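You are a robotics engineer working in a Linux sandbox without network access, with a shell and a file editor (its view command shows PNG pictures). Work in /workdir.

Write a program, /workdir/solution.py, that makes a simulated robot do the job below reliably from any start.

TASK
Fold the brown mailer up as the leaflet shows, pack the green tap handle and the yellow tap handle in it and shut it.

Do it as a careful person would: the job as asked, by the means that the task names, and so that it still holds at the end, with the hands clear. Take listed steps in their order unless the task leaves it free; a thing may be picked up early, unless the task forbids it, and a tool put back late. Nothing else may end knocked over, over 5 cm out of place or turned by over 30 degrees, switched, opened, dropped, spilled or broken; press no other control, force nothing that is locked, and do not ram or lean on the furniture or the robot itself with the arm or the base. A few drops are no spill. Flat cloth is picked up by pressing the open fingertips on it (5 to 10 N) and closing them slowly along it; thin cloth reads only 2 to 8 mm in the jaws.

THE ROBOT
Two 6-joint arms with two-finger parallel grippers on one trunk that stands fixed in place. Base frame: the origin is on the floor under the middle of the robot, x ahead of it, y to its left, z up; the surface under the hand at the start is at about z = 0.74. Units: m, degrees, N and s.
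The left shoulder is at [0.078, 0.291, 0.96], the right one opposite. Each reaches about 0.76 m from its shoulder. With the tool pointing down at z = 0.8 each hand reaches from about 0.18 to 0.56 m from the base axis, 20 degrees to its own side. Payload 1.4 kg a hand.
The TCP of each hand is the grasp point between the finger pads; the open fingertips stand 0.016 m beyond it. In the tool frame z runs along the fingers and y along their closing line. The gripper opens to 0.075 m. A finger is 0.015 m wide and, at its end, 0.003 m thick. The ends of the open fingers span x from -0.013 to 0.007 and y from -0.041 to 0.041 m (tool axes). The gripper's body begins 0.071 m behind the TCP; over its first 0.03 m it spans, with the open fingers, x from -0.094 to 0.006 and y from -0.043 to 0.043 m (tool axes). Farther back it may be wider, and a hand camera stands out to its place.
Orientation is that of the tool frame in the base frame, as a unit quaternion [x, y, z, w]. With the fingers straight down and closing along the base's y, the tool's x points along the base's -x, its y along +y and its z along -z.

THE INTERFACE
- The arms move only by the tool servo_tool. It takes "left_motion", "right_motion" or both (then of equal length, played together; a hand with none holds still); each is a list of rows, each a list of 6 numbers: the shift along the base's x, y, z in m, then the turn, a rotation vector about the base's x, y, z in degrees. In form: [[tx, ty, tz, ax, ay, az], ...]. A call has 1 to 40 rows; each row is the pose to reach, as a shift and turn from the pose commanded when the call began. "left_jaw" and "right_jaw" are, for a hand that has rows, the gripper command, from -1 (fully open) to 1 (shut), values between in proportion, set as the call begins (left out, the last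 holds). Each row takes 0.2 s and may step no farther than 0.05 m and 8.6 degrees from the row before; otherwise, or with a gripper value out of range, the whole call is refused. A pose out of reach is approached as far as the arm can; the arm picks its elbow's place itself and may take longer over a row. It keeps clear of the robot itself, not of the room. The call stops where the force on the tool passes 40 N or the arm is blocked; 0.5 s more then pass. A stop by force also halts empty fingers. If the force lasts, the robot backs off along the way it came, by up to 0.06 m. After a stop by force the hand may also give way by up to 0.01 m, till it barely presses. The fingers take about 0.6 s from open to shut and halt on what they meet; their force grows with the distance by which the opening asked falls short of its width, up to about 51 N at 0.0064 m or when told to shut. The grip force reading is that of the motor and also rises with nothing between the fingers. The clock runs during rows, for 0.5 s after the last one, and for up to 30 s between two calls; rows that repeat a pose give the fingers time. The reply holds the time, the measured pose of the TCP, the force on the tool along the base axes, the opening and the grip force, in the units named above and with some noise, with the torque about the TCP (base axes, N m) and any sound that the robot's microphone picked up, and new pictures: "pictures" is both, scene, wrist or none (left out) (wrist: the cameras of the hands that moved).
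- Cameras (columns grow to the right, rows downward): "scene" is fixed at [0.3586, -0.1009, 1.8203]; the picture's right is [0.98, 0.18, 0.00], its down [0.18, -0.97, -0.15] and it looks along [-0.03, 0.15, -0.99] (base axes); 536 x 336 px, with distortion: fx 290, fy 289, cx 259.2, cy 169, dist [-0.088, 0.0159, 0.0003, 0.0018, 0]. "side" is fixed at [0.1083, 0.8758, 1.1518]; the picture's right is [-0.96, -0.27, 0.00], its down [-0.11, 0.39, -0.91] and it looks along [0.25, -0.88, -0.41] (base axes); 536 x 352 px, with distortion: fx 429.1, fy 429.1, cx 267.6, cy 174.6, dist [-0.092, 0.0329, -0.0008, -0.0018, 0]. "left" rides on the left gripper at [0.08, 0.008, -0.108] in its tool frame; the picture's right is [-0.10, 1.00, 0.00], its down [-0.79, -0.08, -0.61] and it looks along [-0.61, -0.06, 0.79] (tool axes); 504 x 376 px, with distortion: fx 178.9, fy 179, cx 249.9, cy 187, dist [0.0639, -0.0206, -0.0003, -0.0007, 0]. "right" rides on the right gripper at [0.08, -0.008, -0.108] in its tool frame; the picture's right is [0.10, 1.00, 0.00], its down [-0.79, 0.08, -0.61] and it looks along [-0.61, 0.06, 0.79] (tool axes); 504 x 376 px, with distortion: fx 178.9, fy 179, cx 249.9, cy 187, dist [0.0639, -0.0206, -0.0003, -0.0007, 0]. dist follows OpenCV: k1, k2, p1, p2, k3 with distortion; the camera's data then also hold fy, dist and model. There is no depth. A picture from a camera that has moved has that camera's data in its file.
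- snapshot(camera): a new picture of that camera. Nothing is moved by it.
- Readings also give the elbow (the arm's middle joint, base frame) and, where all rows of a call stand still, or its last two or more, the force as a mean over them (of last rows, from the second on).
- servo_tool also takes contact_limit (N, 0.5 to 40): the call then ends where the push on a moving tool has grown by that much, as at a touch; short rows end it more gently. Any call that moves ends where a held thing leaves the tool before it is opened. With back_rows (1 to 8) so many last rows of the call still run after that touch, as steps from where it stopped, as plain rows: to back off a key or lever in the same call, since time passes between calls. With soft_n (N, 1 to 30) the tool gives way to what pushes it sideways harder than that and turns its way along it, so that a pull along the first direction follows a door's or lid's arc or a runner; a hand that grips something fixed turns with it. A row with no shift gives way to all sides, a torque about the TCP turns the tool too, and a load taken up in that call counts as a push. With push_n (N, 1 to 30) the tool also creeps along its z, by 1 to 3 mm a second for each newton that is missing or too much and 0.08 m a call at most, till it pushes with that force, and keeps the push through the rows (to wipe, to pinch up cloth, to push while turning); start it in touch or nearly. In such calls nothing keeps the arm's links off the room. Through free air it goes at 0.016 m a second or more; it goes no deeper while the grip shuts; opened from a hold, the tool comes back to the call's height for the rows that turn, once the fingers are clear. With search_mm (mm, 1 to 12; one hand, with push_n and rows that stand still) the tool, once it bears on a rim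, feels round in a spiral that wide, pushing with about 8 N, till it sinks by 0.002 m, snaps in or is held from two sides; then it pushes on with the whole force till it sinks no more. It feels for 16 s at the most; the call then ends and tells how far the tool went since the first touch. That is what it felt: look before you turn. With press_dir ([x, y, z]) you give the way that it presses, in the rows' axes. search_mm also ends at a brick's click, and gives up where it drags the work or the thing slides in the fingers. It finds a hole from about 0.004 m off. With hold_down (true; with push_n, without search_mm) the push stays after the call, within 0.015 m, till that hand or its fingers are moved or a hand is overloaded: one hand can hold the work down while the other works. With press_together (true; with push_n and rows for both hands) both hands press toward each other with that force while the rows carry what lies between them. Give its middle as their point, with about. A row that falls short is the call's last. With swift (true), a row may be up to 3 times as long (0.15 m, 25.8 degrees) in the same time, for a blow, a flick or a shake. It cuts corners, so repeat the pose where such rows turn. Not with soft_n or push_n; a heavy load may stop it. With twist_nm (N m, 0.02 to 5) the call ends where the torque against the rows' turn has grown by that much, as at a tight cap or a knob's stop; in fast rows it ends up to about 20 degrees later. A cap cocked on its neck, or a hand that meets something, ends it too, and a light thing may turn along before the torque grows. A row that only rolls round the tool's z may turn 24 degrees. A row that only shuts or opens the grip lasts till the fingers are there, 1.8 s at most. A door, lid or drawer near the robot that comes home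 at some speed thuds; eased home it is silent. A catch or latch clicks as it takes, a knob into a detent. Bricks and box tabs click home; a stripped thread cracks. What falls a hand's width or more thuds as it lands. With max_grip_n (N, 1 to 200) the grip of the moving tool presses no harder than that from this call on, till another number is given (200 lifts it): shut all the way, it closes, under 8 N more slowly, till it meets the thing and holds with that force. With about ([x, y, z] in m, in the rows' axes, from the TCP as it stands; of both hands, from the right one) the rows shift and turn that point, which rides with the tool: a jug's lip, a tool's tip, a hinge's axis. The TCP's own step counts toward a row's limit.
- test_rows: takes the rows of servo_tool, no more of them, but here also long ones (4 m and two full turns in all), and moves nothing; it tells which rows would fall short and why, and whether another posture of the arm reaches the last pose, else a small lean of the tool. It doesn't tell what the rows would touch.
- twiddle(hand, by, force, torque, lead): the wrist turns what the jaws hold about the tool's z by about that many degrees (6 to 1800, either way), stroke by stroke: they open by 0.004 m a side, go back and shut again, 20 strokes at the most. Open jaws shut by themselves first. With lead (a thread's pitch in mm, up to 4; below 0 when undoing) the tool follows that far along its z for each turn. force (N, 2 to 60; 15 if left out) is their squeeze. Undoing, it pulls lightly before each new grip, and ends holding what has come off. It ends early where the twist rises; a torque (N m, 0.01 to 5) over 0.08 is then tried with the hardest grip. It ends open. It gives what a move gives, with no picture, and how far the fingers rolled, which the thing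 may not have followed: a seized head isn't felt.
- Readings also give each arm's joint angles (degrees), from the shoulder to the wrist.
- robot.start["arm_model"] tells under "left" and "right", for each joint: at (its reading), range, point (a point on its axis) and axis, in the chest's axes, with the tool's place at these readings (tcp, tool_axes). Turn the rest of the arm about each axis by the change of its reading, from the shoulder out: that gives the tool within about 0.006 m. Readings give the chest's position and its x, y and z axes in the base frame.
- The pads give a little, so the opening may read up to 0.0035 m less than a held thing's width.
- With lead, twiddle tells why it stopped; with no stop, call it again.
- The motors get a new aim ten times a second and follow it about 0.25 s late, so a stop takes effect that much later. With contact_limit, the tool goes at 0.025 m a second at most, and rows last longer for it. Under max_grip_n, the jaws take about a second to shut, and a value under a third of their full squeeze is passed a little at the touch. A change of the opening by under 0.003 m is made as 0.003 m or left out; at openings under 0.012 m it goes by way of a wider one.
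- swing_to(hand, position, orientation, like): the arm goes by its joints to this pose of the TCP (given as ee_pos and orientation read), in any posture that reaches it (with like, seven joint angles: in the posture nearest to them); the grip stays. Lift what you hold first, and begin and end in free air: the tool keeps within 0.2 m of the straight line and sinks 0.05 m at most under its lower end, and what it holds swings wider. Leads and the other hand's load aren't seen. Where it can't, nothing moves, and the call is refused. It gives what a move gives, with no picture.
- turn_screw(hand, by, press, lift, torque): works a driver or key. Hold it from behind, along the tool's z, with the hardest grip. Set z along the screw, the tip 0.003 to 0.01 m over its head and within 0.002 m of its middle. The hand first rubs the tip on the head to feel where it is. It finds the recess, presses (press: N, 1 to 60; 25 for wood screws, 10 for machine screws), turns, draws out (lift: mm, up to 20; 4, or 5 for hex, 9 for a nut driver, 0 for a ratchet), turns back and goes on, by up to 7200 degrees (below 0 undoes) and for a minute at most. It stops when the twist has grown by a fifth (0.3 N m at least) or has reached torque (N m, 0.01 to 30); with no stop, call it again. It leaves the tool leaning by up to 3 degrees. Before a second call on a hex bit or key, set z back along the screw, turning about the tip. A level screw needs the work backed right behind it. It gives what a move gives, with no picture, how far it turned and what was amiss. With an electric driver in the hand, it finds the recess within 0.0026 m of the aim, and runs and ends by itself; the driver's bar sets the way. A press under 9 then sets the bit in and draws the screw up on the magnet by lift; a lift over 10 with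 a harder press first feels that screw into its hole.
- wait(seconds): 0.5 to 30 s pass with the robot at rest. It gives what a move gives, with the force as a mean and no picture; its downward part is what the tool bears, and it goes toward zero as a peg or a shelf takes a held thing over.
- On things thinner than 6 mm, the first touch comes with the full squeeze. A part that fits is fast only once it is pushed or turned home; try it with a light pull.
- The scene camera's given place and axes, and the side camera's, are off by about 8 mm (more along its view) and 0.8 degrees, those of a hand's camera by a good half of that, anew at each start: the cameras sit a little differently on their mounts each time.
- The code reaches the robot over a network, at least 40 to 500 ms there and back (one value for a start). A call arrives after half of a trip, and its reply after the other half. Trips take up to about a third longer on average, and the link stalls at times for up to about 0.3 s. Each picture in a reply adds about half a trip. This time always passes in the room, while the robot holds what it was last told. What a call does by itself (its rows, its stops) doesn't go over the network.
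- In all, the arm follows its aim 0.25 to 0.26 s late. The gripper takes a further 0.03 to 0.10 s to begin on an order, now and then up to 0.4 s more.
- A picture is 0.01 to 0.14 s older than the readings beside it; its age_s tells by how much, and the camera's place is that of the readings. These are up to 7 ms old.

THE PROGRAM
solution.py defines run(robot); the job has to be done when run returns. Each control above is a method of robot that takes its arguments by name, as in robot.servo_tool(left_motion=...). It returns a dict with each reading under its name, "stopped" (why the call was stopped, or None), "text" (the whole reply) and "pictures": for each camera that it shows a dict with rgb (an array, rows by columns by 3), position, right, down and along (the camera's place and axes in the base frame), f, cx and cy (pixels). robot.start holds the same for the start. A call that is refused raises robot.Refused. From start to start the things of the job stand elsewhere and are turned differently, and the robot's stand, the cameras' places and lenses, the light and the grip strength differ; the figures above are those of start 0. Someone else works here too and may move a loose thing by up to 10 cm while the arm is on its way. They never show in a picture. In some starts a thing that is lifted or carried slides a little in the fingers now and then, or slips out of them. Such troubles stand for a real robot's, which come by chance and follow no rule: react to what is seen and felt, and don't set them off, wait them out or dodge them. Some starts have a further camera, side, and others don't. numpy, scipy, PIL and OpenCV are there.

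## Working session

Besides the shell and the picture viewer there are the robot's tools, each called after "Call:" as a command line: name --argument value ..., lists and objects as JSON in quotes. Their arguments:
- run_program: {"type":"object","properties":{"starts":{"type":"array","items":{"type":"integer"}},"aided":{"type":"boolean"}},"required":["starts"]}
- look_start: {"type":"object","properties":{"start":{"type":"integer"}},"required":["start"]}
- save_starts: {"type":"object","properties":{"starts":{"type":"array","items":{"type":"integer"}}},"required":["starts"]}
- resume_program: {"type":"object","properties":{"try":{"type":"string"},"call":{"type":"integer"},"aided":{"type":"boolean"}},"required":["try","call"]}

Start 0 reads:
time_s: 0.0
left_ee_pos: [0.2973, 0.151, 0.975]
left_orientation: [0.005, 1.0, -0.005, -0.003]
left_wrist_force: [-0.1, 0.6, 0.0]
left_moment: [-0.01, 0.0, -0.02]
left_gripper_width: 0.075
left_grasp_force: 0.2
left_joint angles: [27.6, 10.1, 0.0, 94.7, 75.1, 89.4, 27.0]
left_elbow: [0.1191, 0.2691, 1.22]
right_ee_pos: [0.2841, -0.4319, 0.9757]
right_orientation: [0.005, 1.0, 0.001, -0.01]
right_wrist_force: [-0.1, -0.6, -0.1]
right_moment: [-0.03, 0.04, -0.01]
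right_gripper_width: 0.075
right_grasp_force: 0.0
right_joint angles: [-26.0, 6.9, 0.0, 98.5, 75.7, 90.5, -25.4]
right_elbow: [0.1061, -0.3229, 1.222]
chest position: [-0.0001, 0.0002, 0.96]
chest axes: [[1.0, 0.0, 0.0], [0.0, 1.0, 0.0], [0.0, 0.0, 1.0]]
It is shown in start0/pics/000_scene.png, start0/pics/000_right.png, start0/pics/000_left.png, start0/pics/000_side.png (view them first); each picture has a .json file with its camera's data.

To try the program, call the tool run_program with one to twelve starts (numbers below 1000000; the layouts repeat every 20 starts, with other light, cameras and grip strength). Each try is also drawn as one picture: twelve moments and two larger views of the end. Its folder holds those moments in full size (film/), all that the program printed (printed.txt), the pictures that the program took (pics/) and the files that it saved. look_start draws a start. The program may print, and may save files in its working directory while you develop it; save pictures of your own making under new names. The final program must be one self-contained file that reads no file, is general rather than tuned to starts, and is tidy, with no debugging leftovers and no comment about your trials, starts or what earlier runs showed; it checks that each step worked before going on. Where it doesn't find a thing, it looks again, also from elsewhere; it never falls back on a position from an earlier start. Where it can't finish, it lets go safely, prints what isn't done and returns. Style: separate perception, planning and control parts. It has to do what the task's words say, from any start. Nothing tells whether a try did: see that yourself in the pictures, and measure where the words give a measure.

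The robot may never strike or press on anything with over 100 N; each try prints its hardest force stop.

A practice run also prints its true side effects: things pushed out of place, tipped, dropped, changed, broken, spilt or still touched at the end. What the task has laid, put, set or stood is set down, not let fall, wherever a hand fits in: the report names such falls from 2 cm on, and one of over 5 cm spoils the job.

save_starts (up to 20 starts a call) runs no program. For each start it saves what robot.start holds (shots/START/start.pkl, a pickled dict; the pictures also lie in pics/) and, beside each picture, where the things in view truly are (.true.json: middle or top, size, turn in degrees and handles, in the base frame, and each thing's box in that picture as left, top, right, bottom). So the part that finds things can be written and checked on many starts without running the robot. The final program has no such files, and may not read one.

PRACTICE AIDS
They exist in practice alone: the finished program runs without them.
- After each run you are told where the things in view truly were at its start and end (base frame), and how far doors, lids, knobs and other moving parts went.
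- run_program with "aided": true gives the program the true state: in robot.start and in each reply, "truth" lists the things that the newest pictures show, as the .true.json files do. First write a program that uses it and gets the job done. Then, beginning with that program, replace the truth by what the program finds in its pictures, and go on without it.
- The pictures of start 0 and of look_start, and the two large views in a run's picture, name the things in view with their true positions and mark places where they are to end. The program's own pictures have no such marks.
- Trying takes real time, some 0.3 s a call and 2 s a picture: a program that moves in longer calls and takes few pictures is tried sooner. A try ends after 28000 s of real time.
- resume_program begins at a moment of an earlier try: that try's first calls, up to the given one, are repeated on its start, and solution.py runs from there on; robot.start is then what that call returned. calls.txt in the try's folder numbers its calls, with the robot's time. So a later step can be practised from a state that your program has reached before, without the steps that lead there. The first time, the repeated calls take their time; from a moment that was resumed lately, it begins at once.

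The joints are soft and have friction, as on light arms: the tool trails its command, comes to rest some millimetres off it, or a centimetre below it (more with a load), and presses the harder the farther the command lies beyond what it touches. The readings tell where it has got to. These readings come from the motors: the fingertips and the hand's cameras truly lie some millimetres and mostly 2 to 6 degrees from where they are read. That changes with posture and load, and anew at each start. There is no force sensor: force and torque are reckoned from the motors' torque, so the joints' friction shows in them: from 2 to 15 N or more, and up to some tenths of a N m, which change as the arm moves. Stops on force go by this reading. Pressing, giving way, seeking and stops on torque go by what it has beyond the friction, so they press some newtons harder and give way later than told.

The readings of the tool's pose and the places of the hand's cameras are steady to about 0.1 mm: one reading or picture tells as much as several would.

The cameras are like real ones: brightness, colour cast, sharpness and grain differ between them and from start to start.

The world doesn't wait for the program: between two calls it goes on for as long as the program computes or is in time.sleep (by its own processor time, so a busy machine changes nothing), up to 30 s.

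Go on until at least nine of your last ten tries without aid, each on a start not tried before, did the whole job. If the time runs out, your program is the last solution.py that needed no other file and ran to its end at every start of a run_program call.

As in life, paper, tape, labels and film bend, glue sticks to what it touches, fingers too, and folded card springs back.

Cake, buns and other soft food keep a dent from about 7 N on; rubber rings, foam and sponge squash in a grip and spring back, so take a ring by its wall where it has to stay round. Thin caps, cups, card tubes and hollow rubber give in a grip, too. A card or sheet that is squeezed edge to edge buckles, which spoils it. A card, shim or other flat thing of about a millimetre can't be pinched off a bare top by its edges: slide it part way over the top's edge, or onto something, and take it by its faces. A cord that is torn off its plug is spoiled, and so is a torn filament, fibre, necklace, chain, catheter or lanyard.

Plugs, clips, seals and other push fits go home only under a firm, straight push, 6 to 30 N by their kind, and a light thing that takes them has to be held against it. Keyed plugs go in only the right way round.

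```bash
cd /workdir; ls -laR . | head -50; cat start0/pics/*.json; nproc; free -g; python3 -V; pip list 2>/dev/null
```

```text
.:
total 16
drwxr-xr-x  4 agent agent 4096 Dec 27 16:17 .
drwxr-xr-x 22 root  root  4096 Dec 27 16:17 ..
drwxr-xr-x  2 agent agent 4096 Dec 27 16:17 pics
drwxr-xr-x  3 agent agent 4096 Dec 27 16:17 start0

./pics:
total 8
drwxr-xr-x 2 agent agent 4096 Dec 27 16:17 .
drwxr-xr-x 4 agent agent 4096 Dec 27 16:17 ..

./start0:
total 12
drwxr-xr-x 3 agent agent 4096 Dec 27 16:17 .
drwxr-xr-x 4 agent agent 4096 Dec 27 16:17 ..
drwxr-xr-x 2 agent agent 4096 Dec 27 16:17 pics

./start0/pics:
total 1176
drwxr-xr-x 2 agent agent   4096 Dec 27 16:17 .
drwxr-xr-x 3 agent agent   4096 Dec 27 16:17 ..
-rw-r--r-- 1 agent agent    273 Jan  1  1970 000_left.json
-rw-r--r-- 1 agent agent 281902 Jan  1  1970 000_left.png
-rw-r--r-- 1 agent agent    279 Jan  1  1970 000_right.json
-rw-r--r-- 1 agent agent 307517 Jan  1  1970 000_right.png
-rw-r--r-- 1 agent agent    275 Jan  1  1970 000_scene.json
-rw-r--r-- 1 agent agent 269666 Jan  1  1970 000_scene.png
-rw-r--r-- 1 agent agent    278 Jan  1  1970 000_side.json
-rw-r--r-- 1 agent agent 312730 Jan  1  1970 000_side.png
{"position": [0.2178, 0.1604, 1.0837], "right": [0.1071, 0.9942, -0.01], "down": [0.79, -0.079, 0.608], "along": [0.6037, -0.0731, -0.7939], "f": 178.9, "cx": 249.9, "cy": 187.0, "fy": 179.0, "dist": [0.0639, -0.0206, -0.0003, -0.0007, 0], "model": "radial", "age_s": 0.02}{"position": [0.2063, -0.4396, 1.0857], "right": [-0.0878, 0.9961, 0.0039], "down": [0.8008, 0.0682, 0.5951], "along": [0.5926, 0.0553, -0.8036], "f": 178.9, "cx": 249.9, "cy": 187.0, "fy": 179.0, "dist": [0.0639, -0.0206, -0.0003, -0.0007, 0], "model": "radial", "age_s": 0.047}{"position": [0.3586, -0.1009, 1.8203], "right": [0.9837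, 0.1798, 0.0], "down": [0.1777, -0.9723, -0.1521], "along": [-0.0273, 0.1496, -0.9884], "f": 290.0, "cx": 259.2, "cy": 169.0, "fy": 289.0, "dist": [-0.088, 0.0159, 0.0003, 0.0018, 0], "model": "radial", "age_s": 0.031}{"position": [0.1083, 0.8758, 1.1518], "right": [-0.9631, -0.2691, 0.0], "down": [-0.1097, 0.3925, -0.9132], "along": [0.2457, -0.8795, -0.4075], "f": 429.1, "cx": 267.6, "cy": 174.6, "fy": 429.1, "dist": [-0.092, 0.0329, -0.0008, -0.0018, 0], "model": "radial", "age_s": 0.046}2
               total        used        free      shared  buff/cache   available
Mem:               3           0           3           0           0           3
Swap:              0           0           0
Python 3.13.15
```

View /workdir/start0/pics/000_scene.png

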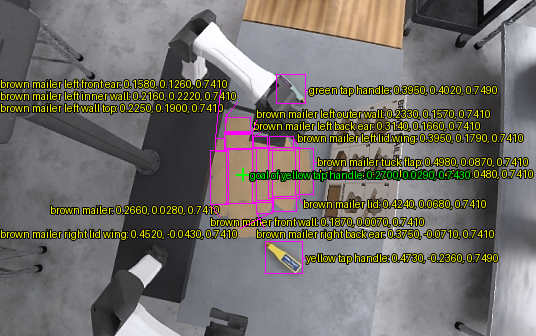

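View /workdir/start0/pics/000_right.png

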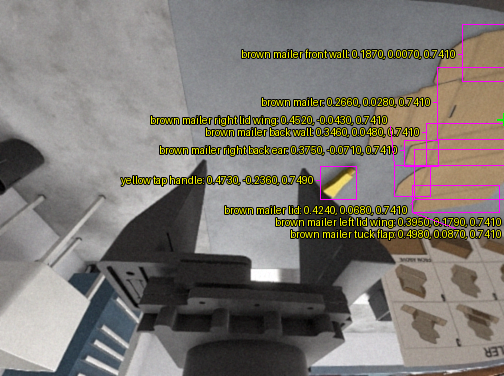

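View /workdir/start0/pics/000_left.png

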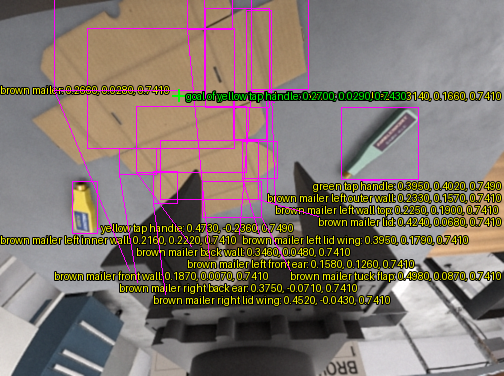

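View /workdir/start0/pics/000_side.png

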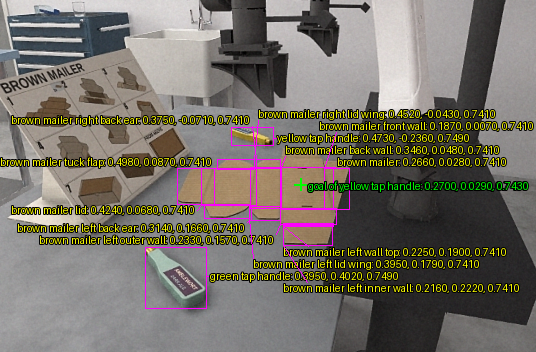

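Call:
save_starts --starts '[0,1,2,3,4,5,6,7,8,9,10,11,12,13,14,15,16,17,18,19]'

```text
shots/0: start.pkl, pics/000_scene.true.json, pics/000_right.true.json, pics/000_left.true.json, pics/000_side.true.json
shots/1: start.pkl, pics/000_scene.true.json, pics/000_right.true.json, pics/000_left.true.json, pics/000_side.true.json
shots/2: start.pkl, pics/000_scene.true.json, pics/000_right.true.json, pics/000_left.true.json, pics/000_side.true.json
shots/3: start.pkl, pics/000_scene.true.json, pics/000_right.true.json, pics/000_left.true.json, pics/000_side.true.json
shots/4: start.pkl, pics/000_scene.true.json, pics/000_right.true.json, pics/000_left.true.json, pics/000_side.true.json
shots/5: start.pkl, pics/000_scene.true.json, pics/000_right.true.json, pics/000_left.true.json, pics/000_side.true.json
shots/6: start.pkl, pics/000_scene.true.json, pics/000_right.true.json, pics/000_left.true.json, pics/000_side.true.json
shots/7: start.pkl, pics/000_scene.true.json, pics/000_right.true.json, pics/000_left.true.json, pics/000_side.true.json
shots/8: start.pkl, pics/000_scene.true.json, pics/000_right.true.json, pics/000_left.true.json, pics/000_side.true.json
shots/9: start.pkl, pics/000_scene.true.json, pics/000_right.true.json, pics/000_left.true.json, pics/000_side.true.json
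shots/10: start.pkl, pics/000_scene.true.json, pics/000_right.true.json, pics/000_left.true.json, pics/000_side.true.json
shots/11: start.pkl, pics/000_scene.true.json, pics/000_right.true.json, pics/000_left.true.json, pics/000_side.true.json
shots/12: start.pkl, pics/000_scene.true.json, pics/000_right.true.json, pics/000_left.true.json, pics/000_side.true.json
shots/13: start.pkl, pics/000_scene.true.json, pics/000_right.true.json, pics/000_left.true.json, pics/000_side.true.json
shots/14: start.pkl, pics/000_scene.true.json, pics/000_right.true.json, pics/000_left.true.json, pics/000_side.true.json
shots/15: start.pkl, pics/000_scene.true.json, pics/000_right.true.json, pics/000_left.true.json, pics/000_side.true.json
shots/16: start.pkl, pics/000_scene.true.json, pics/000_right.true.json, pics/000_left.true.json, pics/000_side.true.json
shots/17: start.pkl, pics/000_scene.true.json, pics/000_right.true.json, pics/000_left.true.json, pics/000_side.true.json
shots/18: start.pkl, pics/000_scene.true.json, pics/000_right.true.json, pics/000_left.true.json, pics/000_side.true.json
shots/19: start.pkl, pics/000_scene.true.json, pics/000_right.true.json, pics/000_left.true.json, pics/000_side.true.json
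```

```bash
cd /workdir; ls -R shots/0; cat shots/0/pics/000_scene.true.json; echo; python3 -c "
import pickle
d=pickle.load(open('shots/0/start.pkl','rb'))
for k,v in d.items():
    if k=='pictures':
        for c,p in v.items(): print(c,{a:(b if a!='rgb' else b.shape) for a,b in p.items()})
    else: print(k,':',v)
"
```

```text
shots/0:
pics
start.pkl

shots/0/pics:
000_left.json
000_left.png
000_left.true.json
000_right.json
000_right.png
000_right.true.json
000_scene.json
000_scene.png
000_scene.true.json
000_side.json
000_side.png
000_side.true.json
{"time_s": 0.0, "things": [{"name": "brown mailer", "centre": [0.266, 0.028, 0.741], "size": [0.206, 0.103, 0.003], "yaw": -76.0, "tilt": 0, "foot_top_z": [0.74, 0.743], "box": [226, 148, 256, 203]}, {"name": "green tap handle", "centre": [0.395, 0.402, 0.749], "size": [0.15, 0.038, 0.018], "yaw": 145.0, "tilt": 0, "foot_top_z": [0.74, 0.758], "box": [276, 74, 305, 103]}, {"name": "brown mailer inside", "top": [0.27, 0.029, 0.743], "size": [0.162, 0.076], "yaw": -76.0}, {"name": "yellow tap handle", "centre": [0.473, -0.236, 0.749], "size": [0.15, 0.038, 0.018], "yaw": -28.0, "tilt": 0, "foot_top_z": [0.74, 0.758], "box": [265, 241, 302, 273]}, {"name": "brown mailer left back ear", "centre": [0.314, 0.166, 0.741], "handles": [[0.306, 0.182, 0.741]], "moves": "turns", "axis": [0.97, 0.25, 0.0], "pivot": [0.322, 0.145, 0.741], "now": 0.0, "shut_open": [90.0, 0.0], "box": [253, 136, 267, 148]}, {"name": "brown mailer left outer wall", "centre": [0.233, 0.157, 0.741], "moves": "turns", "axis": [0.97, 0.25, 0.0], "pivot": [0.241, 0.128, 0.741], "now": -0.0, "shut_open": [90.0, 0.0], "box": [224, 132, 252, 149]}, {"name": "brown mailer left wall top", "centre": [0.225, 0.19, 0.741], "moves": "turns", "axis": [0.97, 0.25, 0.0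], "pivot": [0.225, 0.187, 0.741], "now": -0.0, "shut_open": [90.0, 0.0], "box": [225, 131, 250, 134]}, {"name": "brown mailer left lid wing", "centre": [0.395, 0.179, 0.741], "handles": [[0.4, 0.202, 0.741]], "moves": "turns", "axis": [0.97, 0.25, 0.0], "pivot": [0.399, 0.157, 0.741], "now": 0.0, "shut_open": [90.0, 0.0], "box": [269, 136, 293, 150]}, {"name": "brown mailer left inner wall", "centre": [0.216, 0.222, 0.741], "handles": [[0.211, 0.244, 0.741]], "moves": "turns", "axis": [0.97, 0.25, 0.0], "pivot": [0.224, 0.193, 0.741], "now": -0.0, "shut_open": [90.0, 0.0], "box": [225, 117, 250, 133]}, {"name": "brown mailer back wall", "centre": [0.346, 0.048, 0.741], "moves": "turns", "axis": [0.25, -0.97, 0.0], "pivot": [0.316, 0.04, 0.741], "now": -0.0, "shut_open": [90.0, 0.0], "box": [252, 147, 272, 202]}, {"name": "brown mailer left front ear", "centre": [0.158, 0.126, 0.741], "handles": [[0.157, 0.143, 0.741]], "moves": "turns", "axis": [0.97, 0.25, 0.0], "pivot": [0.161, 0.104, 0.741], "now": -0.0, "shut_open": [90.0, 0.0], "box": [215, 138, 225, 151]}, {"name": "brown mailer lid", "centre": [0.424, 0.068, 0.741], "moves": "turns", "axis": [0.25, -0.97, 0.0], "pivot": [0.375, 0.056, 0.741], "now": -0.0, "shut_open": [90.0, 0.0], "box": [268, 147, 299, 198]}, {"name": "brown mailer front wall", "centre": [0.187, 0.007, 0.741], "moves": "turns", "axis": [-0.25, 0.97, 0.0], "pivot": [0.217, 0.015, 0.741], "now": 0.0, "shut_open": [90.0, 0.0], "box": [210, 150, 228, 204]}, {"name": "brown mailer tuck flap", "centre": [0.498, 0.087, 0.741], "handles": [[0.517, 0.092, 0.741]], "moves": "turns", "axis": [0.25, -0.97, 0.0], "pivot": [0.472, 0.081, 0.741], "now": -0.0, "shut_open": [90.0, 0.0], "box": [295, 148, 313, 194]}, {"name": "brown mailer right back ear", "centre":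 [0.375, -0.071, 0.741], "handles": [[0.376, -0.088, 0.741]], "moves": "turns", "axis": [-0.97, -0.25, 0.0], "pivot": [0.372, -0.048, 0.741], "now": 0.0, "shut_open": [90.0, 0.0], "box": [256, 200, 272, 213]}, {"name": "brown mailer right lid wing", "centre": [0.452, -0.043, 0.741], "handles": [[0.467, -0.061, 0.741]], "moves": "turns", "axis": [-0.97, -0.25, 0.0], "pivot": [0.445, -0.021, 0.741], "now": 0.0, "shut_open": [90.0, 0.0], "box": [273, 196, 296, 211]}]}
stopped : None
text : time_s: 0.0
left_ee_pos: [0.2973, 0.151, 0.975]
left_orientation: [0.005, 1.0, -0.005, -0.003]
left_wrist_force: [-0.1, 0.6, 0.0]
left_moment: [-0.01, 0.0, -0.02]
left_gripper_width: 0.075
left_grasp_force: 0.2
left_joint angles: [27.6, 10.1, 0.0, 94.7, 75.1, 89.4, 27.0]
left_elbow: [0.1191, 0.2691, 1.22]
right_ee_pos: [0.2841, -0.4319, 0.9757]
right_orientation: [0.005, 1.0, 0.001, -0.01]
right_wrist_force: [-0.1, -0.6, -0.1]
right_moment: [-0.03, 0.04, -0.01]
right_gripper_width: 0.075
right_grasp_force: 0.0
right_joint angles: [-26.0, 6.9, 0.0, 98.5, 75.7, 90.5, -25.4]
right_elbow: [0.1061, -0.3229, 1.222]
chest position: [-0.0001, 0.0002, 0.96]
chest axes: [[1.0, 0.0, 0.0], [0.0, 1.0, 0.0], [0.0, 0.0, 1.0]]
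time_s : 0.0
left_ee_pos : [0.2973, 0.151, 0.975]
left_orientation : [0.005, 1.0, -0.005, -0.003]
left_wrist_force : [-0.1, 0.6, 0.0]
left_moment : [-0.01, 0.0, -0.02]
left_gripper_width : 0.075
left_grasp_force : 0.2
left_joint angles : [27.6, 10.1, 0.0, 94.7, 75.1, 89.4, 27.0]
left_elbow : [0.1191, 0.2691, 1.22]
right_ee_pos : [0.2841, -0.4319, 0.9757]
right_orientation : [0.005, 1.0, 0.001, -0.01]
right_wrist_force : [-0.1, -0.6, -0.1]
right_moment : [-0.03, 0.04, -0.01]
right_gripper_width : 0.075
right_grasp_force : 0.0
right_joint angles : [-26.0, 6.9, 0.0, 98.5, 75.7, 90.5, -25.4]
right_elbow : [0.1061, -0.3229, 1.222]
chest position : [-0.0001, 0.0002, 0.96]
chest axes : [[1.0, 0.0, 0.0], [0.0, 1.0, 0.0], [0.0, 0.0, 1.0]]
scene {'position': array([ 0.3586, -0.1009,  1.8203]), 'right': array([0.9837, 0.1798, 0.    ]), 'down': array([ 0.1777, -0.9723, -0.1521]), 'along': array([-0.0273,  0.1496, -0.9884]), 'f': 290.0, 'cx': 259.2, 'cy': 169.0, 'fy': 289.0, 'dist': array([-0.088 ,  0.0159,  0.0003,  0.0018,  0.    ]), 'model': 'radial', 'age_s': 0.031, 'rgb': (336, 536, 3)}
right {'position': array([ 0.2063, -0.4396,  1.0857]), 'right': array([-0.0878,  0.9961,  0.0039]), 'down': array([0.8008, 0.0682, 0.5951]), 'along': array([ 0.5926,  0.0553, -0.8036]), 'f': 178.9, 'cx': 249.9, 'cy': 187.0, 'fy': 179.0, 'dist': array([ 0.0639, -0.0206, -0.0003, -0.0007,  0.    ]), 'model': 'radial', 'age_s': 0.047, 'rgb': (376, 504, 3)}
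left {'position': array([0.2178, 0.1604, 1.0837]), 'right': array([ 0.1071,  0.9942, -0.01  ]), 'down': array([ 0.79 , -0.079,  0.608]), 'along': array([ 0.6037, -0.0731, -0.7939]), 'f': 178.9, 'cx': 249.9, 'cy': 187.0, 'fy': 179.0, 'dist': array([ 0.0639, -0.0206, -0.0003, -0.0007,  0.    ]), 'model': 'radial', 'age_s': 0.02, 'rgb': (376, 504, 3)}
side {'position': array([0.1083, 0.8758, 1.1518]), 'right': array([-0.9631, -0.2691,  0.    ]), 'down': array([-0.1097,  0.3925, -0.9132]), 'along': array([ 0.2457, -0.8795, -0.4075]), 'f': 429.1, 'cx': 267.6, 'cy': 174.6, 'fy': 429.1, 'dist': array([-0.092 ,  0.0329, -0.0008, -0.0018,  0.    ]), 'model': 'radial', 'age_s': 0.046, 'rgb': (352, 536, 3)}
arm_model : {'left': {'at': [27.64, 10.11, 0.0, 94.74, 75.15, 89.35, 27.05], 'range': [[-148.0, 173.0], [-88.0, 118.0], [0.0, 0.0], [2.0, 175.0], [-88.0, 88.0], [2.0, 178.0], [-118.0, 118.0]], 'point': [[0.06, 0.3, -0.0409], [0.0777, 0.2907, 0.0], [0.0777, 0.2907, 0.0], [0.1187, 0.2692, 0.2599], [0.3421, 0.1522, 0.2551], [0.3772, 0.1339, 0.1812], [0.342, 0.1519, 0.1458]], 'axis': [[0.0, 0.0, -1.0], [0.464, 0.8859, 0.0], [0.0, 0.0, 0.0], [0.464, 0.8859, 0.0], [0.464, 0.8859, 0.0], [0.8859, -0.464, 0.0002], [0.0051, 0.0101, 0.9999]], 'slides': [False, False, False, False, False, False, False], 'tcp': [0.2973, 0.151, 0.0151], 'tool_axes': [[-0.9999, 0.0104, 0.005], [0.0104, 0.9999, -0.0102], [-0.0051, -0.0101, -0.9999]]}, 'right': {'at': [-26.04, 6.87, 0.0, 98.5, 75.74, 90.46, -25.44], 'range': [[-148.0, 173.0], [-88.0, 118.0], [0.0, 0.0], [2.0, 175.0], [-88.0, 88.0], [2.0, 178.0], [-118.0, 118.0]], 'point': [[0.06, -0.3, -0.0409], [0.078, -0.3088, 0.0], [0.078, -0.3088, 0.0], [0.1063, -0.3226, 0.2621], [0.3329, -0.4333, 0.255], [0.3671, -0.45, 0.1803], [0.3309, -0.4327, 0.1458]],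 'axis': [[0.0, 0.0, 1.0], [0.439, 0.8985, 0.0], [0.0, 0.0, 0.0], [0.439, 0.8985, 0.0], [0.439, 0.8985, 0.0], [-0.8983, 0.4389, 0.0192], [-0.0208, 0.0012, -0.9998]], 'slides': [False, False, False, False, False, False, False], 'tcp': [0.2841, -0.432, 0.0157], 'tool_axes': [[-0.9997, 0.0103, 0.0209], [0.0104, 0.9999, 0.001], [-0.0208, 0.0012, -0.9998]]}}
```

```bash
cd /workdir; mkdir -p v; python3 -c "
from PIL import Image
for c in ['scene','left','side']:
    im=Image.open(f'shots/0/pics/000_{c}.png'); im.resize((im.width*3,im.height*3),Image.LANCZOS).save(f'v/{c}.png')
W=Image.new('RGB',(536*4,336*5))
for i in range(20):
    W.paste(Image.open(f'shots/{i}/pics/000_scene.png'),(536*(i%4),336*(i//4)))
W.save('v/all.png')
"
```

```text
(no output)
```

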